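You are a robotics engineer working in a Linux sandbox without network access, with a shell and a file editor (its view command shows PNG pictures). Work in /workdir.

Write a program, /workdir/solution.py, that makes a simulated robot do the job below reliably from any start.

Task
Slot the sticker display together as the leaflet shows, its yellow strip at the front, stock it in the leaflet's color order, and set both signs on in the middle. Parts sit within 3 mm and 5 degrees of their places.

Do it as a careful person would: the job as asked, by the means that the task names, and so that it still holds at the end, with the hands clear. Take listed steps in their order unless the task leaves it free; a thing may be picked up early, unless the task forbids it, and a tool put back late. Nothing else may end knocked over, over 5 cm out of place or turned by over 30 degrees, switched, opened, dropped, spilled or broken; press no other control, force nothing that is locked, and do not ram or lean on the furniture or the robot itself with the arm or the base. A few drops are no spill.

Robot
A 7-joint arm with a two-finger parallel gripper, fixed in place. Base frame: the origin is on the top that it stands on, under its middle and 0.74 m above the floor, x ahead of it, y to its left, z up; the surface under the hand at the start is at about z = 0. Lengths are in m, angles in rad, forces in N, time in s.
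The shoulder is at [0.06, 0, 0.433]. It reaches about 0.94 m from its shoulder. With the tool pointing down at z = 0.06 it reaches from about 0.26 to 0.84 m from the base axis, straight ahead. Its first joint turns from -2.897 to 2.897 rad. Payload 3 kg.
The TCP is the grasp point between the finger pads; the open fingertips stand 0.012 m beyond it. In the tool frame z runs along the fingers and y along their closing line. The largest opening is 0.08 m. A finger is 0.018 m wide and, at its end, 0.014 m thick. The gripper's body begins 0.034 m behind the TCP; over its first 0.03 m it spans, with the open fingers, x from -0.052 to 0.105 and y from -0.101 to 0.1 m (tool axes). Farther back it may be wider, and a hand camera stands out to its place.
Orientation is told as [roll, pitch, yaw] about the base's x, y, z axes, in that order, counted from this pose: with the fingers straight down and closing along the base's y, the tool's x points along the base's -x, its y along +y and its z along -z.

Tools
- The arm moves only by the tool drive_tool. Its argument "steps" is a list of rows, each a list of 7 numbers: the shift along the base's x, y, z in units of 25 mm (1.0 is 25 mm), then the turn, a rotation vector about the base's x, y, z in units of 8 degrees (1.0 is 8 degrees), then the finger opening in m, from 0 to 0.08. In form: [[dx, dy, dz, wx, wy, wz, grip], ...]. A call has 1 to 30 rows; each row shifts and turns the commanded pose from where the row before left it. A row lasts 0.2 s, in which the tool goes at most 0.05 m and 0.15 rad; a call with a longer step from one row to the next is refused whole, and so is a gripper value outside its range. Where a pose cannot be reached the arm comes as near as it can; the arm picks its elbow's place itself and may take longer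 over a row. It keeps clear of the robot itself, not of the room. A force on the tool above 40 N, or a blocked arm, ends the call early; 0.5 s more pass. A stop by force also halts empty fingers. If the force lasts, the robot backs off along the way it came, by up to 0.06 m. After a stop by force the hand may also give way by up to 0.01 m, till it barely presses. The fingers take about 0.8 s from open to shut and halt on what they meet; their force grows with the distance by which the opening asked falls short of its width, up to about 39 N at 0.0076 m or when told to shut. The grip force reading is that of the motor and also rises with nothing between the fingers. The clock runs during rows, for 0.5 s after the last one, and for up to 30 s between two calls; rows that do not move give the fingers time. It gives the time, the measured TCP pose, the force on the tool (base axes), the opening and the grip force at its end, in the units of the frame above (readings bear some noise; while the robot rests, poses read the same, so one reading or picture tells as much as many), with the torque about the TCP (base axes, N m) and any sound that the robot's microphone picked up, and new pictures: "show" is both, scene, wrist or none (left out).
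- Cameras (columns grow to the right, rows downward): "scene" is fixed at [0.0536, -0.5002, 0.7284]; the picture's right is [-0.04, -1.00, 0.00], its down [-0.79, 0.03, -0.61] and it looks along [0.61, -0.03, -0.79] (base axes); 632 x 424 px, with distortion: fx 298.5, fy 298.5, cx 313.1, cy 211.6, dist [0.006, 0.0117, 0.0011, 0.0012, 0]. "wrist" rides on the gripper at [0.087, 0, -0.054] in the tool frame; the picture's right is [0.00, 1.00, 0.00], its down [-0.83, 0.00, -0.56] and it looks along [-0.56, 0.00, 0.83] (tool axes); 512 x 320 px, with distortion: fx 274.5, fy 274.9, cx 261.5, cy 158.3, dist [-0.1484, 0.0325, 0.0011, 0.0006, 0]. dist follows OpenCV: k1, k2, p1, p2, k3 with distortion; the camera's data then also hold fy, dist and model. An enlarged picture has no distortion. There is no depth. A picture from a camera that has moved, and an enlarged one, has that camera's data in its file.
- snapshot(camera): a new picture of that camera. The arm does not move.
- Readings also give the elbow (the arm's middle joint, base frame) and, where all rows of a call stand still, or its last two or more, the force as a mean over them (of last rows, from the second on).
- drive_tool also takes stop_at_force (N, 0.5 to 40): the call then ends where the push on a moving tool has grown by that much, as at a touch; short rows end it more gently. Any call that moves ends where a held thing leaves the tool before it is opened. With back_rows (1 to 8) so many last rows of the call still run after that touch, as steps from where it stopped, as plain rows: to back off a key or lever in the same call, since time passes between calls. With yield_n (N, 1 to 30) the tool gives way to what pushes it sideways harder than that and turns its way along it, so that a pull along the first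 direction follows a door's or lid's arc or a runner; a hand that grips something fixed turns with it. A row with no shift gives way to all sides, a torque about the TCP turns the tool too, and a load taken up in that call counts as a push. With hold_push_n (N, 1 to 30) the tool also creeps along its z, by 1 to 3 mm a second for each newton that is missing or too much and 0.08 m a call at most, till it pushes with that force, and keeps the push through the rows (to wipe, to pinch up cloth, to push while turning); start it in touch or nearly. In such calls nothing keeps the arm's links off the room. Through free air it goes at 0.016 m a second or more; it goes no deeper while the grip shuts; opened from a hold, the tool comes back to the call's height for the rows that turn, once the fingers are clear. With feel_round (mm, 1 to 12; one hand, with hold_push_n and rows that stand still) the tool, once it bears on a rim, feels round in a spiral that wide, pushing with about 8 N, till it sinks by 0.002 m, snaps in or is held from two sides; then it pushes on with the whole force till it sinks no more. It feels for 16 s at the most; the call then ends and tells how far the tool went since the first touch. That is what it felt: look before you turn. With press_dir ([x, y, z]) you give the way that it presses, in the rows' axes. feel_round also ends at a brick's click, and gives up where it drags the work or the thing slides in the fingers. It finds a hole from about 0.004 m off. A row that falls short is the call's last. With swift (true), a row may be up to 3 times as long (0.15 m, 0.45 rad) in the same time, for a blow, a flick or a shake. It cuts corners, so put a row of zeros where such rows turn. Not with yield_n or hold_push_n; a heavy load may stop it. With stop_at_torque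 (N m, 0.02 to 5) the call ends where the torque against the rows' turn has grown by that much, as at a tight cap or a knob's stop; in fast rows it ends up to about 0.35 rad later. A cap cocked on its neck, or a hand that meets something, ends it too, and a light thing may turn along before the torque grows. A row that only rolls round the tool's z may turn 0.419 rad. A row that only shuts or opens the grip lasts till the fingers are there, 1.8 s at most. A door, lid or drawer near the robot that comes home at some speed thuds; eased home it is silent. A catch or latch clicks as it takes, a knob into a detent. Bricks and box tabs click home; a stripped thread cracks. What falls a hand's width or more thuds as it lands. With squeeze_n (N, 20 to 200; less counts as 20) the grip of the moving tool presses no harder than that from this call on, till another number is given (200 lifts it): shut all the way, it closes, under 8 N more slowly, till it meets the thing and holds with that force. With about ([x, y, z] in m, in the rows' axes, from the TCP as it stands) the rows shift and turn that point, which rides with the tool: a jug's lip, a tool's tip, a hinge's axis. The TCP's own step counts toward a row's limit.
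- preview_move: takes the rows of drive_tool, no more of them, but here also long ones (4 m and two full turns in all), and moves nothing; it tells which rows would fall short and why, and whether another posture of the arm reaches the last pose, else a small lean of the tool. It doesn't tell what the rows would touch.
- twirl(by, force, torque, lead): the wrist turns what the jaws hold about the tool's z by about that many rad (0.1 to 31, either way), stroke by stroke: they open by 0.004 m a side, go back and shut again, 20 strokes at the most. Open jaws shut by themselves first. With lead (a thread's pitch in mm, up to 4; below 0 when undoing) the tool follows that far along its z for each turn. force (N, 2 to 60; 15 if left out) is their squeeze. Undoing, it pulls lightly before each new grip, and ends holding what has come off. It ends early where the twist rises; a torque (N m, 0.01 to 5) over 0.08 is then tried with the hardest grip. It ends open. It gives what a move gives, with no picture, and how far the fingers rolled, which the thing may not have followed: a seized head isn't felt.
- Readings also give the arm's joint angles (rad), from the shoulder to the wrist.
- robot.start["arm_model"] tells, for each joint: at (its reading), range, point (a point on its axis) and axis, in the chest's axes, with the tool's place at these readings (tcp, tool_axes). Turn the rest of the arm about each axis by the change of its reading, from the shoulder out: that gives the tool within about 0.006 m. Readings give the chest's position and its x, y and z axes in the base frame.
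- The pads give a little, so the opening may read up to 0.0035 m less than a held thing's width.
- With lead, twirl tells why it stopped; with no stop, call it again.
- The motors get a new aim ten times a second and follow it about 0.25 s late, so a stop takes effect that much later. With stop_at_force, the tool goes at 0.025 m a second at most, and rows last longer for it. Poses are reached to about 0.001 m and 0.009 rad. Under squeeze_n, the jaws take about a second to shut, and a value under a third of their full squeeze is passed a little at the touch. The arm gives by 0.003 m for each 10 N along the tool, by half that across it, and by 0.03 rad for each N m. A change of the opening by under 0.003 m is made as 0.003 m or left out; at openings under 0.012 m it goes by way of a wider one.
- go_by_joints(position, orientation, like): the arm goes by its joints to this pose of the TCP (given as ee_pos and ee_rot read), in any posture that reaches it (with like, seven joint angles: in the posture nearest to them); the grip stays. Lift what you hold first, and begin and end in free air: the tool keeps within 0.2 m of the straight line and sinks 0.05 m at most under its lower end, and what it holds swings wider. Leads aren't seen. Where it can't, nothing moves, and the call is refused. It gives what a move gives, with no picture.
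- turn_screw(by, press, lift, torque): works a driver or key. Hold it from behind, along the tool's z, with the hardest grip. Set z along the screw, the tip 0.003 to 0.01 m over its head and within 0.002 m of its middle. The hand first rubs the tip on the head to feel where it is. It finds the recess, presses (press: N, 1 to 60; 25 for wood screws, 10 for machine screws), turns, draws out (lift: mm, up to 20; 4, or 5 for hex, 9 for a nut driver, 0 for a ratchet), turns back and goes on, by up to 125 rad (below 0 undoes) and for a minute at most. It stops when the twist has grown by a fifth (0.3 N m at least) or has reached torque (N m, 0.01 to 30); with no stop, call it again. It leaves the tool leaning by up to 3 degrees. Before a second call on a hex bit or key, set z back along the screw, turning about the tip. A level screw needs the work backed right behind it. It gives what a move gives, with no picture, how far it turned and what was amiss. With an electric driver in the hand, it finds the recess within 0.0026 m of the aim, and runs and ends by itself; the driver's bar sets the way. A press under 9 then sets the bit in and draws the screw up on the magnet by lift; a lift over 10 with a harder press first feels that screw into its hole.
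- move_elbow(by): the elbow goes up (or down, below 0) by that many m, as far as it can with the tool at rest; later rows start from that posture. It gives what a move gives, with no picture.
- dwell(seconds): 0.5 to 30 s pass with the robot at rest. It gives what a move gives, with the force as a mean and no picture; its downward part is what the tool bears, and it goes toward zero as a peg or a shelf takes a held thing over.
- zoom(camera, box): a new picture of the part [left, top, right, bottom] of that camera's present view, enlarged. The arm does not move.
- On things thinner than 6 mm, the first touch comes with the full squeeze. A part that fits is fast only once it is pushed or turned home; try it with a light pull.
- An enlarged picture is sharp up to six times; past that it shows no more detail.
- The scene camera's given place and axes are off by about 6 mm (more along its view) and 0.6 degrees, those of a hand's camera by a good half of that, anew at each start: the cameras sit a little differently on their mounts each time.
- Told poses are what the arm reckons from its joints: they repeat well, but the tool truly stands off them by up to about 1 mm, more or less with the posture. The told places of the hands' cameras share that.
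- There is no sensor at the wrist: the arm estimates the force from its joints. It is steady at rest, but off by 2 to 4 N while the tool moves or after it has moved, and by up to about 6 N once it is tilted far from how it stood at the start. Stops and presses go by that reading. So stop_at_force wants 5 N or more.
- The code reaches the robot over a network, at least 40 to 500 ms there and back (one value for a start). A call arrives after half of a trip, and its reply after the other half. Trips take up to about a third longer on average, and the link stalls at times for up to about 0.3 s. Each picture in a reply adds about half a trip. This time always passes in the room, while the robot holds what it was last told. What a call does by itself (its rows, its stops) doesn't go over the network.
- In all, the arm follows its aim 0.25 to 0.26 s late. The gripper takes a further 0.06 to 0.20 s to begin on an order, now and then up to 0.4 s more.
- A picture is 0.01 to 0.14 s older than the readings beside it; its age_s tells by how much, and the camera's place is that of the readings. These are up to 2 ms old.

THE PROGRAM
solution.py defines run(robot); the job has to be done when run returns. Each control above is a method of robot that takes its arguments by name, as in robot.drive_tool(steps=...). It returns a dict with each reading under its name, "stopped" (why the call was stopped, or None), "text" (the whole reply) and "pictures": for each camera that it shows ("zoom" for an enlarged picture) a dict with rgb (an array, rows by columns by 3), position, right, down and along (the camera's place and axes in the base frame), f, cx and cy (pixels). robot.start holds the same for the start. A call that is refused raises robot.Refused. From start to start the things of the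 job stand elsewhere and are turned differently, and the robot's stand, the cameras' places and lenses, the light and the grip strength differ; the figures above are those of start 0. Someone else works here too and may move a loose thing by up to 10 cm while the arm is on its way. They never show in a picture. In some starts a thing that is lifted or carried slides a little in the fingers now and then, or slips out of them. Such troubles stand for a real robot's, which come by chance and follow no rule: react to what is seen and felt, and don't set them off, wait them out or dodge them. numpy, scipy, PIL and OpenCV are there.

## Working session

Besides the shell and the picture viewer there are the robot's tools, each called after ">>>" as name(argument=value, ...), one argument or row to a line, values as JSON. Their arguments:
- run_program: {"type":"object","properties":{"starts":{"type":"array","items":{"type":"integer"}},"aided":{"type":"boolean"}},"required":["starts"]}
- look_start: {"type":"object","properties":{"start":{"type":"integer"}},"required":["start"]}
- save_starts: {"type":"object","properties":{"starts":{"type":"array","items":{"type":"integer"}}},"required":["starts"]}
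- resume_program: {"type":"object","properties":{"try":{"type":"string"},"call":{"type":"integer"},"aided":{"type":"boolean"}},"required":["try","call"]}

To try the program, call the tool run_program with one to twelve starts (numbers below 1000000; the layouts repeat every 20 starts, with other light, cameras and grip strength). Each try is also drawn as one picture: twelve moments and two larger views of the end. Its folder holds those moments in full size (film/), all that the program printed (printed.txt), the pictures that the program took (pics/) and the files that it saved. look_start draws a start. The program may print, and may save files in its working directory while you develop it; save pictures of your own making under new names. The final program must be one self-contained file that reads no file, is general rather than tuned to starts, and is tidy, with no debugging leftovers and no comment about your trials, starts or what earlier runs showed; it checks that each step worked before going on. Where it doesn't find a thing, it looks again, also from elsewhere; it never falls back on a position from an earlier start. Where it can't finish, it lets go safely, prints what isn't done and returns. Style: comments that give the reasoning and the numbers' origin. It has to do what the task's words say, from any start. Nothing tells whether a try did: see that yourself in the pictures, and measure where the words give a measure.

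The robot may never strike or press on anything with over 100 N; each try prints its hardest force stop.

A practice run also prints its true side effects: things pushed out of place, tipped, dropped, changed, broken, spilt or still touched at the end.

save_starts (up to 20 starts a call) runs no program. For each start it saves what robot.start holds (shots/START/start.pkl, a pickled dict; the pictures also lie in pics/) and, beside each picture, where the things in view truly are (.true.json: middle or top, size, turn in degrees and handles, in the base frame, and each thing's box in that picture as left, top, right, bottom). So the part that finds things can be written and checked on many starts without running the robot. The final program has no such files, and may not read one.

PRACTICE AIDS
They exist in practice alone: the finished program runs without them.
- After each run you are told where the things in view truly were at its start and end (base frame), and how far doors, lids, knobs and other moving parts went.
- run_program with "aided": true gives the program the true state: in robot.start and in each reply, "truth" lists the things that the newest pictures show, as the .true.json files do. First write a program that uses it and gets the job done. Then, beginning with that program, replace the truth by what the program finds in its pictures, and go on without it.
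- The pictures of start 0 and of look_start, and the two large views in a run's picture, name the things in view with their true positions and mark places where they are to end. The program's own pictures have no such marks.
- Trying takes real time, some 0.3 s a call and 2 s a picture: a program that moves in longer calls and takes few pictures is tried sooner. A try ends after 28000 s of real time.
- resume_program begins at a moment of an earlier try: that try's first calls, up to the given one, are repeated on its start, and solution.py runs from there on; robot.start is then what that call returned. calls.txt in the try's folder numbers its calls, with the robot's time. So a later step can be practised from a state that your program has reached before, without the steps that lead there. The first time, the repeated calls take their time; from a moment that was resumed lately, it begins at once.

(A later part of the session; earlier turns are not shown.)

```bash
cd /workdir && cat src/40_arm.py src/45_parts.py
```

```text
# ----------------------------------------------------------------------------
# The arm
# ----------------------------------------------------------------------------

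DOWN = np.diag([-1.0, 1.0, -1.0])     # the tool's axes where ee_rot reads zero
ROW_SHIFT, ROW_TURN = 0.025, 8 * DEG  # the units of a row of drive_tool
TIP = 0.012                           # the fingertips stand this far beyond the TCP
OPEN = 0.08


class Trouble(Exception):
    """A step did not work; the message says what was seen or felt."""


@functools.lru_cache
def hand_blocks(gap):
    """The hand as blocks (low and high corner, tool frame), measured in side views of it."""
    inner = gap / 2 / MM
    finger = [((-9, inner, -6), (9, inner + 14.5, 12)),         # pad and tip
              ((-10, inner + 6, -11), (10, inner + 18.5, -6)),  # the slant above it
              ((-10, inner + 8, -16), (10, inner + 22.5, -11)),
              ((-11, inner + 8, -34), (11, inner + 26.5, -16))]
    blocks = finger + [((x0, -y1, z0), (x1, -y0, z1)) for (x0, y0, z0), (x1, y1, z1) in finger]
    blocks += [((-24, -102, -60), (24, 102, -34)),              # body
               ((-33, -104, -130), (33, 104, -60)),
               ((-53, -45, -93), (-26, 45, -55)),               # housing behind it
               ((69, -14, -91), (106, 14, -54)),                # camera
               ((30, -7, -106), (80, 7, -70)),                  # its stalk
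               ((-60, -60, -280), (60, 60, -105))]              # wrist
    return np.array(blocks, float) * MM


def lowest(tools, blocks):
    """The height of each block's lowest corner, for one tool pose or many."""
    up = tools[..., None, 2, :3]
    return tools[..., None, 2, 3] + np.minimum(up * blocks[:, 0], up * blocks[:, 1]).sum(-1)


@functools.cache
def fingers_shape(gap):
    """The fingers (gap in mm) and the body as the hand camera sees them: they hide things, and the
    rim of each black pad is a landmark on the tool."""
    shape = Shape("white", 1000.0)
    for low, high in hand_blocks(gap * MM)[:9] / MM:
        shape.solid(corners_of(low - [1, 0.4, 0], high + [0, 0.4, 0]))
    shape.edge_step = 0.2
    for out in (EY, -EY):
        corner = 9 * EX + (gap / 2 + 9.4) * out + 9.4 * EZ
        shape.edge(corner - EZ, corner - 14 * EZ, EX, EX, bright=out)
        shape.edge(corner - out, corner - 9 * out, EX, EX, bright=EZ)
    return shape


def lean_of(T):
    return np.arccos(np.clip(-T[..., 2, 2], -1, 1))


def yaw_of(T):
    """What is left of a tool pose without its lean: a turn about the vertical."""
    return np.arctan2(-T[..., 1, 0] - T[..., 0, 1], T[..., 1, 1] - T[..., 0, 0])


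def tool_pose(position, lean=(0, 0, 0), yaw=0.0):
    return frame(position, Rotation.from_rotvec(lean).as_matrix() @ turn(EZ, yaw)[:3, :3] @ DOWN)


class Kinematics:
    """The chain that robot.start describes. It only sorts out poses that the arm can't take."""

    def __init__(self, start):
        model, chest = start["arm_model"], np.array(start["chest position"])
        self.at = np.array(model["at"])
        self.low, self.high = np.array(model["range"]).T
        self.middle = (self.low + self.high) / 2
        self.points = np.array(model["point"]) + chest
        self.axes = unit(model["axis"])
        self.tool = frame(model["tcp"] + chest, Rotation.from_matrix(np.transpose(model["tool_axes"])).as_matrix())
        self.shoulder = self.points[1]
        wrist = apply(inverse(self.tool), self.points[5])
        self.wrist_back, self.wrist_aside = -wrist[2], np.linalg.norm(wrist[:2])
        folded = self.at + (np.arange(7) == 3) * (self.high[3] - 0.1 - self.at[3])
        self.nearest = np.linalg.norm(self.forward(folded[None])[1][0, 5] - self.shoulder)

    def forward(self, joints):
        """Tool poses, and each joint's point and axis, for rows of joint angles."""
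        R, t = np.tile(np.eye(3), (len(joints), 1, 1)), np.zeros((len(joints), 3))
        points, axes = [], []
        for i, (point, axis) in enumerate(zip(self.points, self.axes)):
            points.append(R @ point + t)
            axes.append(R @ axis)
            R = R @ Rotation.from_rotvec(np.outer(joints[:, i] - self.at[i], axis)).as_matrix()
            t = points[-1] - R @ point
        tools = np.tile(np.eye(4), (len(joints), 1, 1))
        tools[:, :3, :3], tools[:, :3, 3] = R @ self.tool[:3, :3], R @ self.tool[:3, 3] + t
        return tools, np.stack(points, 1), np.stack(axes, 1)

    def wrist_turn(self, T):
        """The last joint's angle for this pose, roughly; it has no wrap inside its range."""
        angle = np.arctan2(T[..., 1, 3] - self.shoulder[1], T[..., 0, 3] - self.shoulder[0]) - yaw_of(T)
        return self.middle[6] + (angle - self.middle[6] + np.pi) % (2 * np.pi) - np.pi

    def solve(self, poses, spare=0.06):
        """Joint angles with the elbow up, and whether each pose is reached, spare rad off the stops."""
        poses = np.array(poses)
        joints = np.array([[heading(T[:3, 3] - self.shoulder), 0.5, 0, 1.9, 0, 0.7, self.wrist_turn(T)]
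                           for T in poses])
        low, high = self.low + spare, self.high - spare
        low[3] = 0.5    # the arm is straight at 0.47: beyond that the elbow would snap through
        for k in range(40):
            tools, points, axes = self.forward(joints)
            spin = Rotation.from_matrix(poses[:, :3, :3] @ tools[:, :3, :3].transpose(0, 2, 1)).as_rotvec()
            error = np.c_[poses[:, :3, 3] - tools[:, :3, 3], 0.2 * spin]
            reached = np.linalg.norm(error, axis=1) < 0.001
            if reached.all():
                break
            J = np.concatenate([np.cross(axes, tools[:, None, :3, 3] - points), 0.2 * axes], 2)
            ease = np.where((joints <= low) | (joints >= high), 0.2, 1.0) * [1, 1, 0.3, 1, 0.6, 1, 1]
            J = J * ease[:, :, None]
            damped = J.transpose(0, 2, 1) @ J + (2e-3 if k < 8 else 5e-5) * np.eye(6)
            step = ease * (J @ np.linalg.solve(damped, error[:, :, None]))[:, :, 0]
            step *= np.minimum(1, 0.4 / np.maximum(abs(step).max(1, keepdims=True), 1e-9))
            joints = np.clip(joints + step, low, high)
        return joints, reached

    def eased(self, T):
        """Near its own base the arm can't fold enough for an upright hand: this leans it outward as far as needed."""
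        out = unit((T[:3, 3] - self.shoulder) * [1, 1, 0])
        for lean in np.arange(0, 45, 1.5) * DEG:
            axes = turn(np.cross(EZ, out), lean)[:3, :3] @ T[:3, :3]
            wrist = T[:3, 3] - self.wrist_back * axes[:, 2] - self.wrist_aside * unit(out - (out @ axes[:, 2]) * axes[:, 2])
            if np.linalg.norm(wrist - self.shoulder) > self.nearest:
                break
        return frame(T[:3, 3], axes)

    def swing(self, A, B, step=0.03):
        """Poses on the way from A to B, turning the way that keeps the last joint in its range."""
        ends = [np.r_[T[:3, 3], unit(np.cross(-EZ, T[:3, 2])) * lean_of(T), self.wrist_turn(T)] for T in (A, B)]
        change = ends[1] - ends[0]
        count = 1 + int(max(np.linalg.norm(change[:3]), 0.25 * np.linalg.norm(change[3:])) / step)
        return [tool_pose(e[:3], e[3:6], heading(e[:3] - self.shoulder) - e[6])
                for e in np.linspace(*ends, count + 1)[1:]]


class Arm:
    """Moves in the base frame, on top of drive_tool's relative rows."""

    def __init__(self, robot):
        self.robot = robot
        self.chain = Kinematics(robot.start)
        self.grip = OPEN
        self.offset = np.zeros(3)     # from the readings to where the pictures put the hand
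        self.read(robot.start)
        # Rows add to the commanded pose, which no reading tells. The hand stands up to 0.5 mm off it, anew
        # after each move, so rows reckoned from the readings would add that error to the next one.
        self.aim = self.told

    def read(self, reading):
        self.reading = reading
        self.told = frame(reading["ee_pos"], Rotation.from_euler("xyz", reading["ee_rot"]).as_matrix() @ DOWN)
        self.pose = shift(*self.offset) @ self.told

    @property
    def gap(self):
        return self.reading["finger_gap"]

    @property
    def commanded(self):
        return shift(*self.offset) @ self.aim

    def drive(self, ends, **options):
        """One call, with a row for each of these poses (as the readings would tell them)."""
        legs = list(itertools.pairwise([self.aim, *ends]))
        rows = [[*(B[:3, 3] - A[:3, 3]) / ROW_SHIFT, *Rotation.from_matrix(B[:3, :3] @ A[:3, :3].T).as_rotvec() / ROW_TURN,
                 self.grip] for A, B in legs]
        self.read(self.robot.drive_tool(steps=np.array(rows).tolist(), **options))
        stopped = self.reading["stopped"]
        if not stopped:
            self.aim = ends[-1]
        elif "row's line" in stopped:
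            spots = [between(A, B, share) for A, B in legs for share in np.linspace(0, 1, 6)]
            self.aim = min(spots, key=lambda T: np.linalg.norm((T - self.told)[:3, 3]))
        else:
            self.aim = self.told
        return stopped

    def follow(self, path, pace=0.045, spin=0.14, **options):
        """Goes through these poses at so many m and rad a row, at most. Returns why it stopped, or None."""
        ends, feeling = [self.aim], "stop_at_force" in options
        path = shift(*-self.offset) @ np.array(path)
        for T, following in itertools.zip_longest(path, path[1:]):
            last = ends[-1]
            need = (np.array(apart(last, T)) / [pace, spin]).max()
            # In free air, a corner gets a row's end but a gentle bend needn't.
            if feeling or following is None or need > 0.5 or (
                    need > 0.02 and unit((T - last)[:3, 3]) @ unit((following - T)[:3, 3]) < 0.95):
                ends += [between(last, T, share) for share in np.linspace(0, 1, 2 + int(need))[1:]]
        for first in range(1, len(ends), 30):
            if self.drive(ends[first:first + 30], **options):
                return self.reading["stopped"]
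        if not feeling:     # the readings slowly correct the aim; twice their scatter off, they overrule it
            off = (np.array(apart(self.aim, self.told)) / [0.0008, 0.007]).max()
            self.aim = between(self.aim, self.told, max(0.2, 1 - 1 / max(off, 1)))
        return None

    def set_grip(self, opening, **options):
        self.grip = float(np.clip(opening, 0, OPEN))
        self.drive([self.aim], **options)

    def unwind(self):
        """Takes the plainest posture for the present pose: the elbow straight over the line to the hand."""
        with contextlib.suppress(self.robot.Refused):
            self.read(self.robot.go_by_joints(position=self.reading["ee_pos"], orientation=self.reading["ee_rot"],
                                              like=[0, 0, 0, 2.0, 0, 0.8, 0]))
            self.aim = self.told


# ----------------------------------------------------------------------------
# The parts: where each goes, how it may be gripped, and the way in
# ----------------------------------------------------------------------------

class Grasp(collections.namedtuple("Grasp", "tool width cost roll", defaults=[0.0])):
    """The tool's pose in the part's frame, once the fingers are shut. With a roll (rad, about the tool's x)
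    the hand comes down leaning to one side, and the pads tip the part over by that much as they close."""

    def over(self, pose, back=0.0):
        """The tool as it is about to grip the part at this pose, or so far back: as straight up as the gripped faces allow."""
        across = (pose @ self.tool)[:3, 1]
        return shift(*back * unit(EZ - across[2] * across)) @ pose @ self.tool @ turn(EX, self.roll)

    @property
    def gap(self):
        """Wide enough to clear the part. Under 12 mm the fingers would swing wider on their way."""
        return max(self.width + 0.006, 0.0122)

    @property
    def entry_gap(self):
        return self.gap + 2.5 * TIP * abs(np.tan(self.roll))


class Way(collections.namedtuple("Way", "points rims nudges")):
    """How a part comes down to a place, in mm from there and in the display's axes.

    points: x, y, z and maybe a tilt about x (degrees). They keep it off what is beside it for as long as can be.
    rims: the heights at which it may land on something. nudges: the shifts to try then, each both ways.
    """

    def frames(self, top=np.inf):
        """The ends of the rows from this height on. The arm stops 0.25 s late and gives by 1 mm for 2.6 N,
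        so near a rim and at the bottom it goes 1.3 mm a row: that keeps a touch near 10 N."""
        points = np.array([(*point, 0)[:4] for point in self.points[::-1]], float)
        heights = [*points[:, 2], *(rim + 1.8 - 1.3 * k for rim in (*self.rims, 0) for k in range(6))]
        z = np.unique(np.minimum(heights, top))[::-1]
        x, y, _, tilt = (np.interp(z, points[:, 2], column) for column in points.T)
        return twist(np.c_[x * MM, y * MM, z * MM, np.outer(tilt * DEG, EX)])


STRAIGHT_DOWN = Way([(0, 0, 8)], (5, -5), ())     # onto the mat, from 7 mm too early to 10 mm too late


def grasps_at(spot, closing, width, angles=(0,), ahead=0, cost=0.0, inward=-EZ):
    """Grasps from above (or along inward), swung by these angles (degrees) about the closing line, with
    the camera on either side. The TCP lies at the spot (mm), or so far from it toward the camera."""
    grasps = []
    for angle, y in itertools.product(angles, (closing, -closing)):
        z = apply(turn(closing, angle * DEG), inward)
        x = np.cross(y, z)
        grasps.append(Grasp(frame((spot + ahead * x) * MM, np.transpose([x, y, z])), width * MM, cost))
    return grasps


def box_grasps():
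    """Across each pair of faces and from all round, so that a box that lies can be fetched and stood up.
    With the TCP 4.5 mm under its top, the fingertips just clear the rail behind a pocket. Over its broad
    face the TCP stays 1.5 mm outside, or leaning fingertips would reach the table."""
    grasps, half = [], np.array([23, 8.5, 32])
    for closing, outward, inset in itertools.product(np.eye(3), itertools.product((-1, 0, 1), repeat=3), (4.5, 1)):
        outward = np.array(outward)
        spot = 32 * EZ + outward * (half - [inset, -1.5, inset])
        if outward.any() and not outward @ closing and (inset > 1 or not outward[1]) and (outward[1] or not closing[2]):
            # Whatever leaves less of the pads on the box costs.
            cost = 0.5 * (inset == 1) + 0.1 * (abs(outward).sum() > 1) + 0.8 * abs(outward[1]) + 0.3 * closing[2]
            grasps += grasps_at(spot, closing, 2 * half @ closing, range(-45, 46, 15), cost=cost, inward=-unit(outward))
    return grasps


def stance(shape, turned):
    """The shape so turned, with its middle above the origin and its underside at zero."""
    corners = apply(turned, shape.corners)
    return shift(*-corners.mean(0)[:2], -corners[:, 2].min()) @ turned


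class Part(Thing):
    """A piece of the kit.

    place: where it ends, in the display's frame (mm). turns: the ways round that it may sit there (degrees).
    holder: what it first stands in. firm: whether it bears the gripper's full squeeze.
    """

    def __init__(self, name, shape, grasps, place=None, way=None, turns=(0, 180), holder=None, firm=False):
        super().__init__(name, shape)
        self.grasps, self.place, self.way, self.turns, self.holder, self.firm = grasps, place, way, turns, holder, firm
        self.stances = [stance(shape, turned) for turned in
                        (np.eye(4), turn(EX, np.pi / 2), turn(EY, np.pi / 2), turn(EX, np.pi))]
        self.rests = self.stances[:1]       # how it may be set down on its way
        self.carrier = None     # the rail that a sign sits on
        self.flip = None        # turns it on its head, if only its print tells that
        self.in_doubt = False   # whether it needs a close look before it is gripped
        self.placed = False
        self.last_seen = None   # where it was when it was lost from sight

    @property
    def upright(self):
        return self.pose[2, 2] > 0.99


def along_top(shape, height, width, offsets, angles=(0,), ahead=0):
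    """Grasps across a part's top edge, the fingertips as deep as with the upright TCP at this height."""
    grasps = []
    for x, angle in itertools.product(offsets, angles):
        dip = 12 * np.cos(angle * DEG) + 9 * abs(np.sin(angle * DEG)) - 12
        grasps += grasps_at(x * EX + (height + dip) * EZ, EY, width, [angle], ahead, abs(x) / 50)
    return [grasp for grasp in grasps
            if distances_to_blocks(apply(inverse(grasp.tool), shape.skin), hand_blocks(grasp.width)[8:]).min() > 0.003]


def frame_parts():
    """The steps, sides, rails and back panel, in the leaflet's order."""
    parts, nudges = [], (0.6 * EY, 0.6 * EX, 1.2 * EY, 1.2 * EX)
    for tier, name in enumerate(("low step", "high step")):
        height = RISE * (tier + 1)
        shape = step_shape(height)
        grasps = along_top(shape, height - 3, 23.7, (0, -15, 15, -30, 30, -45, 45), range(-40, 41, 10))
        # Between the robot's slab and the leaflet, a step may leave the hand no room unless that leans aside.
        grasps += [grasp._replace(roll=roll * DEG, cost=grasp.cost + 1 + abs(roll) / 10) for roll in (-20, -12, 12, 20)
                   for grasp in along_top(shape, height - 3, 23.7, (0, -20, 20, -40, 40), range(-30, 31, 15))]
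        way = Way([(0, 3 * tier, RISE + 4), (0, 3 * tier, PEG_HEIGHT + 5), (0, 0, PEG_HEIGHT + 3)], [PEG_HEIGHT], nudges)
        parts.append(Part(name, shape, grasps, (0, PEG_Y[tier], 0), way, firm=True))
        del parts[-1].stances[1:]       # on its head, a step is the same step
    # A side is gripped in its tall half, as low as the hand's body allows over the top. A push on its far end
    # would swivel it between the pads, so it dips its back corner into the slot first (by 2.5 mm, at 3 degrees),
    # and the slot then guides the rest.
    shape, grasps = side_shape(), grasps_at(22 * EX + 76 * EZ, EY, 6)
    for name, side in (("left side", -1), ("right side", 1)):
        way = Way([(3 * side, -1.5, SLOT_DEPTH + 2 * RISE + 6, -3), (3 * side, -1.5, 16, -3), (0, -1.5, 14, -3),
                   (0, -1.5, 8.5, -3), (0, 0.3, 6.5, -3), (0, 0.3, 3)], (SLOT_DEPTH + 2.5, 5),
                  (0.6 * EX, 1.2 * EX, 1.2 * EY, 1.8 * EX))
        parts.append(Part(name, shape, grasps, (side * SIDE_X, 0, -SLOT_DEPTH), way, [90], holder_shape(70), True))
    # The fingertips stay over a rail's holder (10 mm high). Off the middle, the camera sees its near end.
    for tier, name in enumerate(("front rail", "middle rail", "rear rail", "back panel")):
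        height, grip = (46, 42) if tier == 3 else (22, 24)
        shape = rail_shape(height)
        grasps = along_top(shape, grip, 5, (0, -20, 20, -40, 40), range(-30, 31, 10), ahead=12)
        way = Way([(0, 0, height + 4)], (height, height / 2), nudges)
        parts.append(Part(name, shape, grasps, (0, RAIL_Y[tier], min(tier, 2) * RISE), way, holder=holder_shape(118), firm=True))
    return parts


def signs():
    # The small sign is gripped by its ends: across it, the hand's body would meet the back panel.
    # If it lies, only the corners of leaning fingertips get at them.
    swings, nudges = range(-40, 41, 20), np.outer((0.5, 1, 1.5, 2), EY)
    grasps = (grasps_at(31 * EZ, EX, 36, swings) + grasps_at(35 * EZ, EX, 36, swings, cost=0.3)
              + grasps_at(35 * EZ, EY, 3, swings, cost=0.3))
    for side in (-1, 1):
        grasps += grasps_at(13 * side * EY + 22 * EZ, EX, 36, [-49 * side], cost=1.0)
    small = Part("small sign", sign_shape("red", 10, 36, 31, (22.5, 10, 10)), grasps, (0, RAIL_Y[0], 22 - 10),
                 Way([(0, 0, 13)], [10], nudges))
    shape = sign_shape("amber", 16, 130, 81, (53, 94, 30))
    header = Part("header sign", shape, along_top(shape, 76, 3, (0, -20, 20), range(-30, 31, 10)), (0, RAIL_Y[3], 94 - 16),
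                  Way([(0, 2, 38), (0, 2, 21), (0, 0, 19)], [16], nudges))
    return small, header


def boxes():
    grasps = box_grasps()
    stock = {colour: Part(colour + " box", box_shape(colour), grasps) for colour in BOX_COLOURS}
    for box in stock.values():
        box.flip = shift(z=box.shape.size[2]) @ turn(EY, np.pi)
        box.rests += [stance(box.shape, turn(axis, np.pi / 2)) for axis in (EX, -EX, EY, -EY)]
    return stock


def assign(box, row, column):
    """Gives a box its place. Rows count from the front and columns from the left; a row is stocked from the right."""
    # A row has 5 mm to spare, and most of that is kept for the last box to go in. A sign's foot reaches
    # 1.6 mm into the middle of the front pocket and of the back one, so those rows stand off it.
    box.place = ((column - 1) * BOX_PITCH + (0.2, 0.8, 0.4)[column], (RAIL_Y[row] + RAIL_Y[row + 1]) / 2 + 0.6 * (1 - row), row * RISE)
    # It passes its neighbour's top at 64 mm, the side and the rail behind it at 46, the rail before it at 22.
    x, y = -2.5 * (column > 0), -1.5 + 0.6 * (row == 2)
    inward = EX if column == 0 else -EX
    box.way = Way([(-2.5, y, 68), (-2.5, y, 53), (x, y, 50), (x, y, 32), (x, 0, 28), (x, 0, 15), (0, 0, 10)],
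                  (46, 22), (inward, EY, 2 * inward))
    return box
```

```bash
cd /workdir && cat src/50_bench.py
```

```text
# ----------------------------------------------------------------------------
# The bench: what is known to be where, and moving and looking without touching it
# ----------------------------------------------------------------------------

WHOLE = (0, 0, 512, 320)          # the hand camera's whole picture,
PAST_FINGERS = (64, 0, 448, 240)  # and the part that the fingers leave free
CLOSE_UP = (128, 40, 384, 200)
# A find's merit is its colours' agreement plus the share of its edges found, so 2 at best.
SURE, GOOD, LIKELY, POOR = 1.3, 1.1, 0.9, 0.65
# The median colours of the mat, the base and the leaflet, in the palette's terms.
USUAL = {"mat": (63, 80, 103), "wood": (170, 134, 90), "white": (147, 147, 140)}


def within(centre, radius, floor):
    """That floor, cut down to a disc."""
    return lambda points: np.where(np.linalg.norm((points - centre)[..., :2], axis=-1) < radius, floor(points), np.nan)


class BareMat:
    """A map of where the mat has been seen bare. The signs' stands are known by this alone."""
    CELL = 0.005

    def __init__(self, mat):
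        self.mat = mat
        self.corner = mat.shape.corners[0, :2] + self.CELL / 2
        self.votes = np.zeros(np.round(mat.shape.size[:2] / self.CELL).astype(int))

    def points(self, cells):
        return apply(self.mat.pose, np.c_[self.corner + self.CELL * cells, np.zeros(len(cells))])

    def cells(self, points):
        cells = np.round((apply(inverse(self.mat.pose), points)[..., :2] - self.corner) / self.CELL).astype(int)
        return tuple(np.moveaxis(np.clip(cells, 0, np.array(self.votes.shape) - 1), -1, 0))

    def add(self, view, things):
        cells = np.argwhere(np.isfinite(self.votes))
        pixels = view.project(self.points(cells))
        shown = view.shows(pixels, 2)
        x, y = pixels[shown].astype(int).T
        hidden = np.any([np.isfinite(view.shadow(thing)[y // 2, x // 2]) for thing in things + [view.hand]], axis=0)
        self.votes[tuple(cells[shown].T)] += (2 * view.likeness("mat")[y, x] - 1) * ~hidden

    def free_poses(self, shape, resting, things, appeal):
        """For every 30 degrees, the four best poses in this stance on bare mat. Each comes with its
        merit: its room (m) plus the appeal of its spot."""
        free = self.votes > 0
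        free[[0, -1]] = free[:, [0, -1]] = False
        for thing in things:
            free[self.cells(apply(thing.pose, thing.shape.skin))] = False
        distance = distance_transform_edt(free) * self.CELL
        spots = self.points(2 * np.argwhere(free[::2, ::2]))
        body = np.r_[shape.corners, shape.corners[0] + shape.size * scatter(30, 3)]
        poses = []
        for yaw in range(0, 360, 30):
            turned = turn(EZ, yaw * DEG) @ resting
            room = distance[self.cells(spots[:, None] + apply(turned, body))].min(1)
            merit = np.where(room > 0.009, np.minimum(room, 0.04) + appeal(spots), -np.inf)
            for _ in range(4):
                if np.isfinite(merit.max(initial=-np.inf)):
                    spot = spots[merit.argmax()]
                    poses.append((frame(spot) @ turned, merit.max()))
                    merit[np.linalg.norm(spots - spot, axis=1) < 0.08] = -np.inf
        return poses


class Obstacles:
    """The skins of some things, as one cloud of points."""
    FAR = 0.02

    def __init__(self, things):
        skins = [apply(thing.pose, thing.shape.skin) for thing in things]
        self.things, self.points = things, np.concatenate(skins)
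        self.owners = np.repeat(np.arange(len(things)), [len(skin) for skin in skins])

    def distances(self, pose, blocks):
        """How far each thing is from these blocks, given in this frame. FAR stands for more."""
        points = apply(inverse(pose), self.points)
        near = ((points > blocks[:, 0].min(0) - self.FAR) & (points < blocks[:, 1].max(0) + self.FAR)).all(1)
        distances = np.full(len(self.things), self.FAR)
        np.minimum.at(distances, self.owners[near], distances_to_blocks(points[near], blocks))
        return distances


class Bench:
    def __init__(self, robot):
        self.robot, self.arm = robot, Arm(robot)
        self.camera = Camera()
        self.mount = inverse(self.arm.pose) @ View(robot.start["pictures"]["wrist"], self.camera).told
        self.sightings = []       # pairs of the tool's and the camera's told poses
        self.base, self.leaflet = Thing("base", base_shape()), Thing("leaflet", leaflet_shape())
        self.mat, self.table = Thing("mat", mat_shape()), Thing("table", table_shape())
        self.pedestal = Thing("pedestal", pedestal_shape(), np.eye(4))
        self.parts, self.holders = [], []
        self.bare = BareMat(self.mat)
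        self.held, self.held_gap, self.taken_from = None, 0.0, None
        self.grasp = None         # the tool's pose in the held part's frame
        self.mishaps = []         # tool poses at which a step went wrong
        self.ceiling = 0.305      # the hand travels above all that may stand unseen: at first, a leaning A3 sheet

    def things(self, *but):
        return [t for t in [self.pedestal, self.base, self.leaflet] + self.holders + self.parts
                if t.pose is not None and t not in but]

    def backdrop(self, *but):
        return self.things(*but) + [self.table] * (self.table.pose is not None)

    @property
    def level(self):
        """The mat's top."""
        return self.base.pose[2, 3] - BASE_HEIGHT * MM

    @property
    def facing(self):
        """The heading of the display's x, in degrees; a look from its front goes 90 more."""
        return heading(self.base.pose[:3, 0]) / DEG

    def on_mat(self, points, margin=0.0):
        return (abs(apply(inverse(self.mat.pose), points)[..., :2]) < self.mat.shape.size[:2] / 2 + margin).all(-1)

    # ---- clearances

    def headroom(self, tool, gap):
        """How far the hand is above the mat or the table. All but the fingers are known less well, by 4 mm."""
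        corners = apply(tool, [corners_of(*block) for block in hand_blocks(gap)])
        floor = 0.0 if self.mat.pose is None else self.level - MAT_HEIGHT * MM * ~self.on_mat(corners, 0.01)
        return ((corners[..., 2] - floor).min(1) - 0.004 * (np.arange(len(corners)) >= 8)).min()

    def is_free(self, tool, obstacles):
        """Whether the hand and its load have 15 mm all round at this pose."""
        bodies = [(tool, hand_blocks(max(self.arm.gap, self.arm.grip)))]
        if self.held:
            bodies.append((tool @ inverse(self.grasp), self.held.shape.corners[None, [0, -1]]))
        return all(obstacles.distances(*body).min() > 0.015 for body in bodies)

    def underside(self, tool):
        """The height of the lowest point of the hand or its load."""
        heights = lowest(tool, hand_blocks(OPEN))
        if self.held:
            heights = np.r_[heights, lowest(tool @ inverse(self.grasp), self.held.shape.corners[None, [0, -1]])]
        return heights.min()

    def aloft(self, tool, extra=0.0):
        """This pose, raised if need be till the hand and its load are above the ceiling."""
        for _ in range(2):
            tool = self.arm.chain.eased(shift(z=max(0, self.ceiling + extra - self.underside(tool))) @ tool)
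        return tool

    def column(self, tool, height):
        """Poses on the way straight up from this one."""
        return [self.arm.chain.eased(shift(z=z) @ tool) for z in np.linspace(0, height, 2 + int(height / 0.02))[1:]]

    # ---- moving

    def lowered(self, poses, obstacles, first, last):
        """A way across that has been let down as far as there is room, so that a load that slips has no far fall.
        It rises and falls only once, and keeps above the first and the last height at its ends."""
        heights = []
        for tool in poses:
            drop, most = 0.0, self.underside(tool) - self.level - 0.028     # the signs' stands are 20 mm high
            while drop < most and self.is_free(shift(z=-min(drop + 0.012, most)) @ tool, obstacles):
                drop = min(drop + 0.012, most)
            heights.append(tool[2, 3] - drop)
        heights = maximum_filter1d([first, *heights, last], 3)[1:-1]
        heights = np.minimum(np.maximum.accumulate(heights), np.maximum.accumulate(heights[::-1])[::-1])
        return [self.arm.chain.eased(shift(z=z - tool[2, 3]) @ tool) for z, tool in zip(heights, poses)]

    def route(self, goal):
        """A path through free air: up, across and down. None if there is none."""
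        arm, obstacles = self.arm, Obstacles(self.things(self.held))
        for extra, detour in itertools.product((0, 0.04, 0.09, 0.2), (False, True)):
            up, over = self.aloft(arm.pose, extra), self.aloft(goal, extra)
            across = arm.chain.swing(up, over, 0.02)
            if detour:      # by way of an easy pose: upright, at middle reach
                middle = across[len(across) // 2]
                via = tool_pose(0.55 * unit(middle[:3, 3] * [1, 1, 0]) + middle[2, 3] * EZ, yaw=yaw_of(middle))
                across = arm.chain.swing(up, via, 0.02) + arm.chain.swing(via, over, 0.02)
            across = [self.aloft(T) for T in across]
            if not all(self.is_free(T, obstacles) for T in across if min(apart(T, up)[0], apart(T, over)[0]) > 0.03):
                continue
            ways = [[up] + across]
            if self.held and all(part.pose is not None for part in self.parts):
                ways.insert(0, self.lowered(ways[0], obstacles, arm.pose[2, 3], goal[2, 3]))
            for way in ways:
                if arm.chain.solve(way + [goal], 0.03)[1].all():
                    rise, fall = (self.column(end, (top - end)[2, 3]) for end, top in ((arm.pose, way[0]), (goal, way[-1])))
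                    return rise + way[1:] + fall[::-1] + [goal]
        return None

    def move(self, path, **options):
        """Follows a path that should be free."""
        stopped = self.arm.follow(path, **options)
        self.check_hold()
        distance, angle = apart(self.arm.pose, path[-1])
        if distance > 0.004 or angle > 0.04:
            raise Trouble(f"the arm fell {distance / MM:.0f} mm and {angle / DEG:.0f} degrees short ({stopped})")

    def travel(self, goal):
        path = self.route(goal)
        if path is None:
            raise Trouble("there is no free way to where the hand should go")
        self.move(path, pace=0.03 if self.held else 0.045)

    def unwind(self):
        """Row by row, the arm's first and third joints can wind up against each other till one meets its stop.
        High over the middle of its reach there is room to undo that."""
        if abs(self.arm.reading["joint angles"][2]) > 0.9 and not self.held:
            self.arm.follow(self.route(tool_pose((0.55, 0, 0.45))) or [self.arm.pose])
            if self.arm.pose[2, 3] > 0.44:
                self.arm.unwind()

    def check_hold(self):
        if self.held:
            self.held.pose = self.arm.pose @ inverse(self.grasp)
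            if self.arm.gap < 0.5 * self.held_gap:
                self.lose(self.held)
                raise Trouble("it slipped out of the fingers")

    def lose(self, part):
        part.last_seen, part.pose, part.placed = part.middle * [1, 1, 0] + 0.03 * EZ, None, False
        if part is self.held:
            self.held = None

    # ---- looking

    def snap(self, box=WHOLE):
        picture = self.robot.zoom(camera="wrist", box=list(box))["pictures"]["zoom"]
        view = View(picture, self.camera, Thing("hand", fingers_shape(round(self.arm.gap / MM * 2) / 2)))
        self.sightings.append((self.arm.told, view.told))
        # The hand settles by up to 0.5 mm after a move's last reading; the camera's place is newer.
        view.hand.pose = self.arm.pose = view.told @ inverse(self.mount)
        self.check_hold()
        return view

    def look_at(self, point, azimuth, elevation, distance, box=PAST_FINGERS):
        """A view of a point, from as near the given direction (degrees) as the arm can manage; or None."""
        # The box's middle lies this far off the optical axis (row 158, 275 px a radian).
        dip = ((box[1] + box[3]) / 2 - 158) / 275
        options = sorted(itertools.product(range(-150, 181, 30), (elevation, 56, 75, 88), (0, 0.08)),
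                         key=lambda o: abs(o[0]) + 2 * abs(o[1] - elevation) + 300 * o[2])
        tools = []
        for swerve, steep, farther in options:
            eye = frame(point) @ turn(EZ, (azimuth + swerve + 90) * DEG) @ turn(EX, (90 + steep) * DEG)
            tools.append(eye @ shift(z=-distance - farther) @ turn(EX, dip) @ inverse(self.mount))
        self.unwind()
        obstacles = Obstacles(self.things(self.held))
        for tool, reached in zip(tools, self.arm.chain.solve(tools, 0.15)[1]):
            fit_for_it = reached and np.allclose(tool, self.aloft(tool))
            if fit_for_it and all(self.is_free(T, obstacles) for T in [tool] + self.column(tool, 0.2)):
                if path := self.route(tool):
                    self.arm.follow(path)
                    return self.snap(box)
        return None

    def find_base(self):
        """Looks where the scene camera sees the mat, then all over the arm's reach."""
        scene = View(self.robot.zoom(camera="scene", box=[0, 0, 632, 424])["pictures"]["zoom"], Camera())
        blue = scene.on_level(np.argwhere(scene.bluest())[:, ::-1], 0.0)
        blue = blue[(abs(np.linalg.norm(blue, axis=1) - 0.6) < 0.35) & (blue[:, 0] > 0.15)]
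        spots = [np.median(blue, axis=0)] if len(blue) > 200 else []
        spots += [apply(turn(EZ, angle * DEG), 0.55 * EX) for angle in (0, -30, 30, -60, 60)]
        for spot in spots:
            view = self.look_at(spot, heading(spot) / DEG, 75, 0.5, WHOLE)
            if view and view.bluest().mean() > 0.05:
                self.camera.gain = np.median(view.rgb[view.bluest()], axis=0) / USUAL["mat"]
                # The table and the floor are wooden, too, so the search keeps to the mat.
                sides = ConvexHull(view.on_level(np.argwhere(view.bluest())[:, ::-1], 0.0)[:, :2]).equations
                merit, pose = search(self.base, [view], [], [stance(self.base.shape, np.eye(4))], lambda points: np.where(
                    (points[..., :2] @ sides[:, :2].T + sides[:, 2] < 0).all(-1), 0.008, np.nan), 0.008)
                if merit > SURE:
                    self.base.pose = frame(pose[:3, 3]) @ turn(EZ, heading(pose[:3, 0]))
                    return view
        raise Trouble("the base was not found")

    def balance(self, views):
        """The three large things serve as a colour chart, but for channels that the camera cuts off."""
        chart = (self.mat, self.base, self.leaflet)
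        shown = np.array([np.median(np.concatenate([
            view.rgb[::2, ::2][np.isfinite(view.shadow(thing)) & (view.likeness(thing.shape.colour)[::2, ::2] > 0.5)]
            for view in views]), axis=0) for thing in chart])
        self.camera.gain = np.average(shown / [USUAL[thing.shape.colour] for thing in chart], 0, shown < 245)

    def calibrate(self, views):
        """The base stands still, so views of it from several sides tell how the camera sits on the hand."""
        # The camera's told place is the tool's plus the mount, which turns with the hand, plus up to 1 mm that doesn't.
        tools, eyes = np.transpose(self.sightings, (1, 0, 2, 3))
        system = np.r_[np.c_[np.concatenate(tools[:, :3, :3]), np.tile(np.eye(3), (len(tools), 1))], 0.3 * np.eye(6)[3:]]
        mount, self.arm.offset = np.linalg.lstsq(system, np.r_[(eyes - tools)[:, :3, 3].ravel(), 0, 0, 0], None)[0].reshape(2, 3)
        self.mount = frame(mount, Rotation.from_matrix((inverse(tools) @ eyes)[:, :3, :3]).mean().as_matrix())
        for view in views:
            view.hand.pose = view.told @ inverse(self.mount)
        loose = [0.004] * 3 + [0.007] * 3       # twice what the robot's maker gives
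        spread = [0.01, 0.01, 0.01, 0, 0, 0.03]
        fit([self.base], views, self.things(self.base), self.base.pose, spread, (12, 9, 6, 4, 3), loose)
        share, _ = fit([self.base], views, self.things(self.base), self.base.pose, spread, (14, 9, 5, 3, 2, 2), loose, True)
        if share < 0.6:
            raise Trouble("the views of the base do not agree")

    def around(self, x, y, z=0.0):
        return apply(self.base.pose, (x, y, z))

    def sweep(self, turned=0):
        """Views that take in the mat and a margin round it: from the front, and toward both ends."""
        views = []
        for x, azimuth, elevation in ((-0.2, 60, 78), (-0.12, 90, 65), (0.16, 90, 72), (0.27, 0, 62), (0.3, 130, 80)):
            views.append(self.look_at(self.around(x, 0.03), self.facing + azimuth + turned, elevation, 0.44))
        return [view for view in views if view]

    def survey(self):
        views = [self.find_base()] + self.sweep()
        self.calibrate(views)
        for azimuth in (90, 0, 180, 270):
            views += filter(None, [self.look_at(self.around(0, 0.1), self.facing + azimuth, 56, 0.5, WHOLE)])
            for thing, leaning, lean, slack in ((self.mat, 0, 0, 0.003), (self.leaflet, -30, 0.05, 0.007)):
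                if thing.pose is None:
                    merit, pose = search(thing, views, self.things(), [stance(thing.shape, turn(EX, leaning * DEG))],
                                         within(self.base.middle, 0.6, lambda points: self.level - slack / 2), slack, lean)
                    thing.pose = pose if merit > LIKELY else None
            if self.mat.pose is not None and self.leaflet.pose is not None:
                break
        else:
            raise Trouble("the mat or the leaflet was not found")
        self.mat.pose = self.table.pose = frame([*self.mat.pose[:2, 3], self.level]) @ turn(EZ, heading(self.mat.pose[:3, 0]))
        self.balance(views)
        self.ceiling = 0.135      # the tallest part stands 0.111 m high
        close = [self.look_at(self.base.middle, self.facing + azimuth, elevation, 0.28, WHOLE)
                 for azimuth, elevation in ((90, 50), (0, 80), (-90, 70))]
        views += filter(None, close)
        self.calibrate(views)
        return views

    def read_leaflet(self):
        """The colours in the leaflet's view from above: rows from the front, columns from the left."""
        cells = np.array([[PLAN_MIDDLE + PLAN_SCALE * np.array([(column - 1) * BOX_PITCH + dx, 0, (row - 1) * 24.5 + dz])
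                           for dx in (-12, -4, 4, 12) for dz in (-2, 2)] for row in range(3) for column in range(3)]) * MM
        azimuth = heading(self.leaflet.pose[:3, 1]) / DEG
        votes = np.zeros((9, 9))
        for swerve, elevation in ((0, 65), (-40, 75), (40, 56), (0, 85)):
            view = self.look_at(apply(self.leaflet.pose, PLAN_MIDDLE * MM), azimuth + swerve, elevation, 0.33, (160, 60, 352, 180))
            if view:
                sheet = Thing("leaflet", self.leaflet.shape, self.leaflet.pose)
                fit([sheet], [view], self.things(self.leaflet), sheet.pose, [0.003] * 3 + [0.005] * 3, (8, 5, 3, 2))
                points = apply(sheet.pose, cells.reshape(-1, 3))
                pixels = view.project(points)
                seen = view.shows(pixels, 1)
                for thing in self.things(self.leaflet):
                    seen &= np.isinf(thing.hit(view.pose[:3, 3], view.rays(pixels)))
                x, y = np.round(pixels * seen[:, None]).astype(int).T
                votes += np.transpose([(view.likeness(c)[y, x] * seen).reshape(9, -1).mean(1) for c in BOX_COLOURS])
                cell, colour = linear_sum_assignment(-votes)
                # One cell may be hidden: it takes the colour that is left.
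                if (votes[cell, colour] > 0.4).sum() >= 8:
                    return np.array(BOX_COLOURS)[colour].reshape(3, 3)
        raise Trouble("the leaflet's colour order could not be read")

    def floor(self, points):
        """The height of what a loose part rests on here: the table, the mat or the base."""
        on_base = (abs(apply(inverse(self.base.pose), points)[..., :2]) < self.base.shape.size[:2] / 2).all(-1)
        height = self.level + MM * (BASE_HEIGHT * on_base - MAT_HEIGHT * ~self.on_mat(points))
        return np.where(self.on_mat(points, 0.2), height, np.nan)

    def tell_ends(self, part, views):
        """Turns a box's pose end for end if its white ring says so. Half the ring's area counts as proof.
        Returns whether its ends are beyond doubt."""
        if part.flip is None:
            return True
        poses, others = np.array([part.pose, part.pose @ part.flip]), self.backdrop(part)
        votes = sum(Evidence(view, part.shape, others).weigh(poses, 600)[0] for view in views)
        if np.ptp(votes) > 270 * MM ** 2:
            part.pose = poses[votes.argmax()]
        return np.ptp(votes) > 270 * MM ** 2

    def haunt(self, part):
        """The floor on which a part is sought: all of it, or that round where it was last seen."""
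        return self.floor if part.last_seen is None else within(part.last_seen, 0.25, self.floor)

    def settle(self, part, pose, views):
        """Takes a find in one of the part's stances as its pose."""
        part.pose, part.last_seen = pose, None
        if not part.carrier:    # a sign's stand raises it; all else rests on the floor, which pins its depth
            part.pose = shift(z=self.floor(part.middle) - part.bottom) @ pose
            fit([part], views, self.backdrop(part), frame(part.middle), [0.004, 0.004, 0, 0, 0, 0.03], (5, 3, 2, 2))

    def seek(self, part, views, least=LIKELY, stances=None):
        """Searches these views for a loose part, and keeps its pose if the find has that much merit."""
        merit, pose = search(part, views, self.backdrop(part), stances or part.stances, self.haunt(part))
        if merit > least:
            self.settle(part, pose, views)
            # From afar, the small sign covers too few pixels to be sure of.
            part.in_doubt = not (self.tell_ends(part, views) and part.upright and merit > SURE and part.shape.size[0] > 0.04)
        return merit > least

    def stray_colour(self, part, views):
        """The spots at which these views show the part's colour though no known thing accounts for it."""
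        spots = [np.zeros((0, 3))]
        for view in views:
            patch = (Evidence(view, part.shape, self.backdrop()).votes[0] > 0.5).astype(np.uint8)
            pixels = 2 * np.argwhere(cv2.erode(patch, np.ones((5, 5), np.uint8))[::2, ::2])[:, ::-1]
            spots.append(view.on_level(pixels, self.level + 0.02))
        spots = np.concatenate(spots)
        return spots[np.isfinite(self.haunt(part)(spots))]

    def study(self, part, spot):
        """Looks closely, from three sides, at a part that may lie anyhow near this spot, or lean on something.
        Returns whether it was made out."""
        looks = [self.look_at(spot, heading(spot) / DEG + swerve, 60, 0.28, CLOSE_UP) for swerve in (0, 120, -120)]
        return self.judge(part, spot, [view for view in looks if view])

    def judge(self, part, spot, views):
        """Plain resting is the likeliest, so any other pose has to fit the views clearly better."""
        others, floor = self.backdrop(part), within(spot, 0.1, self.floor)
        resting, pose = search(part, views, others, part.stances, floor)
        finds = [(GOOD, None)]
        if part.pose is not None and views:
            finds.append((refine(part, views, others, frame(part.shape.middle), [0.002] * 3 + [0.02] * 3, [0.005] * 3 + [0.1] * 3),
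                          part.pose))
        if max(resting, finds[-1][0]) < 1.6:
            finds.append(search(part, views, others, part.stances, lambda points: floor(points) + 0.03, 0.035, tumbled=True))
        merit, part.pose = max(finds, key=lambda find: find[0])
        if resting > max(merit - 0.1, GOOD):
            self.settle(part, pose, views)
        if part.pose is not None:
            self.tell_ends(part, views)
        part.in_doubt, part.last_seen = False, part.last_seen if part.pose is None else None
        return part.pose is not None

    def find_parts(self, views):
        """Sure finds come first, and the larger of two look-alikes before the smaller, lest one take the other's place."""
        parts = sorted(self.parts, key=lambda part: -len(part.shape.specks) * part.shape.speck_area)
        for turned in (0, 60):
            views = views if not turned else self.sweep(turned)
            for sure, part in itertools.product((True, False), parts):
                if part.pose is None:
                    self.seek(part, views, *((SURE, part.stances[:1]) if sure else ()))
            for view in views:
                self.bare.add(view, self.things())
            if all(part.pose is not None for part in parts):
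                break
        self.holders = [Thing("holder", part.holder, frame([*part.pose[:2, 3], self.level]) @ turn(EZ, heading(part.pose[:3, 0])))
                        for part in parts if part.holder and part.pose is not None and part.upright]
```

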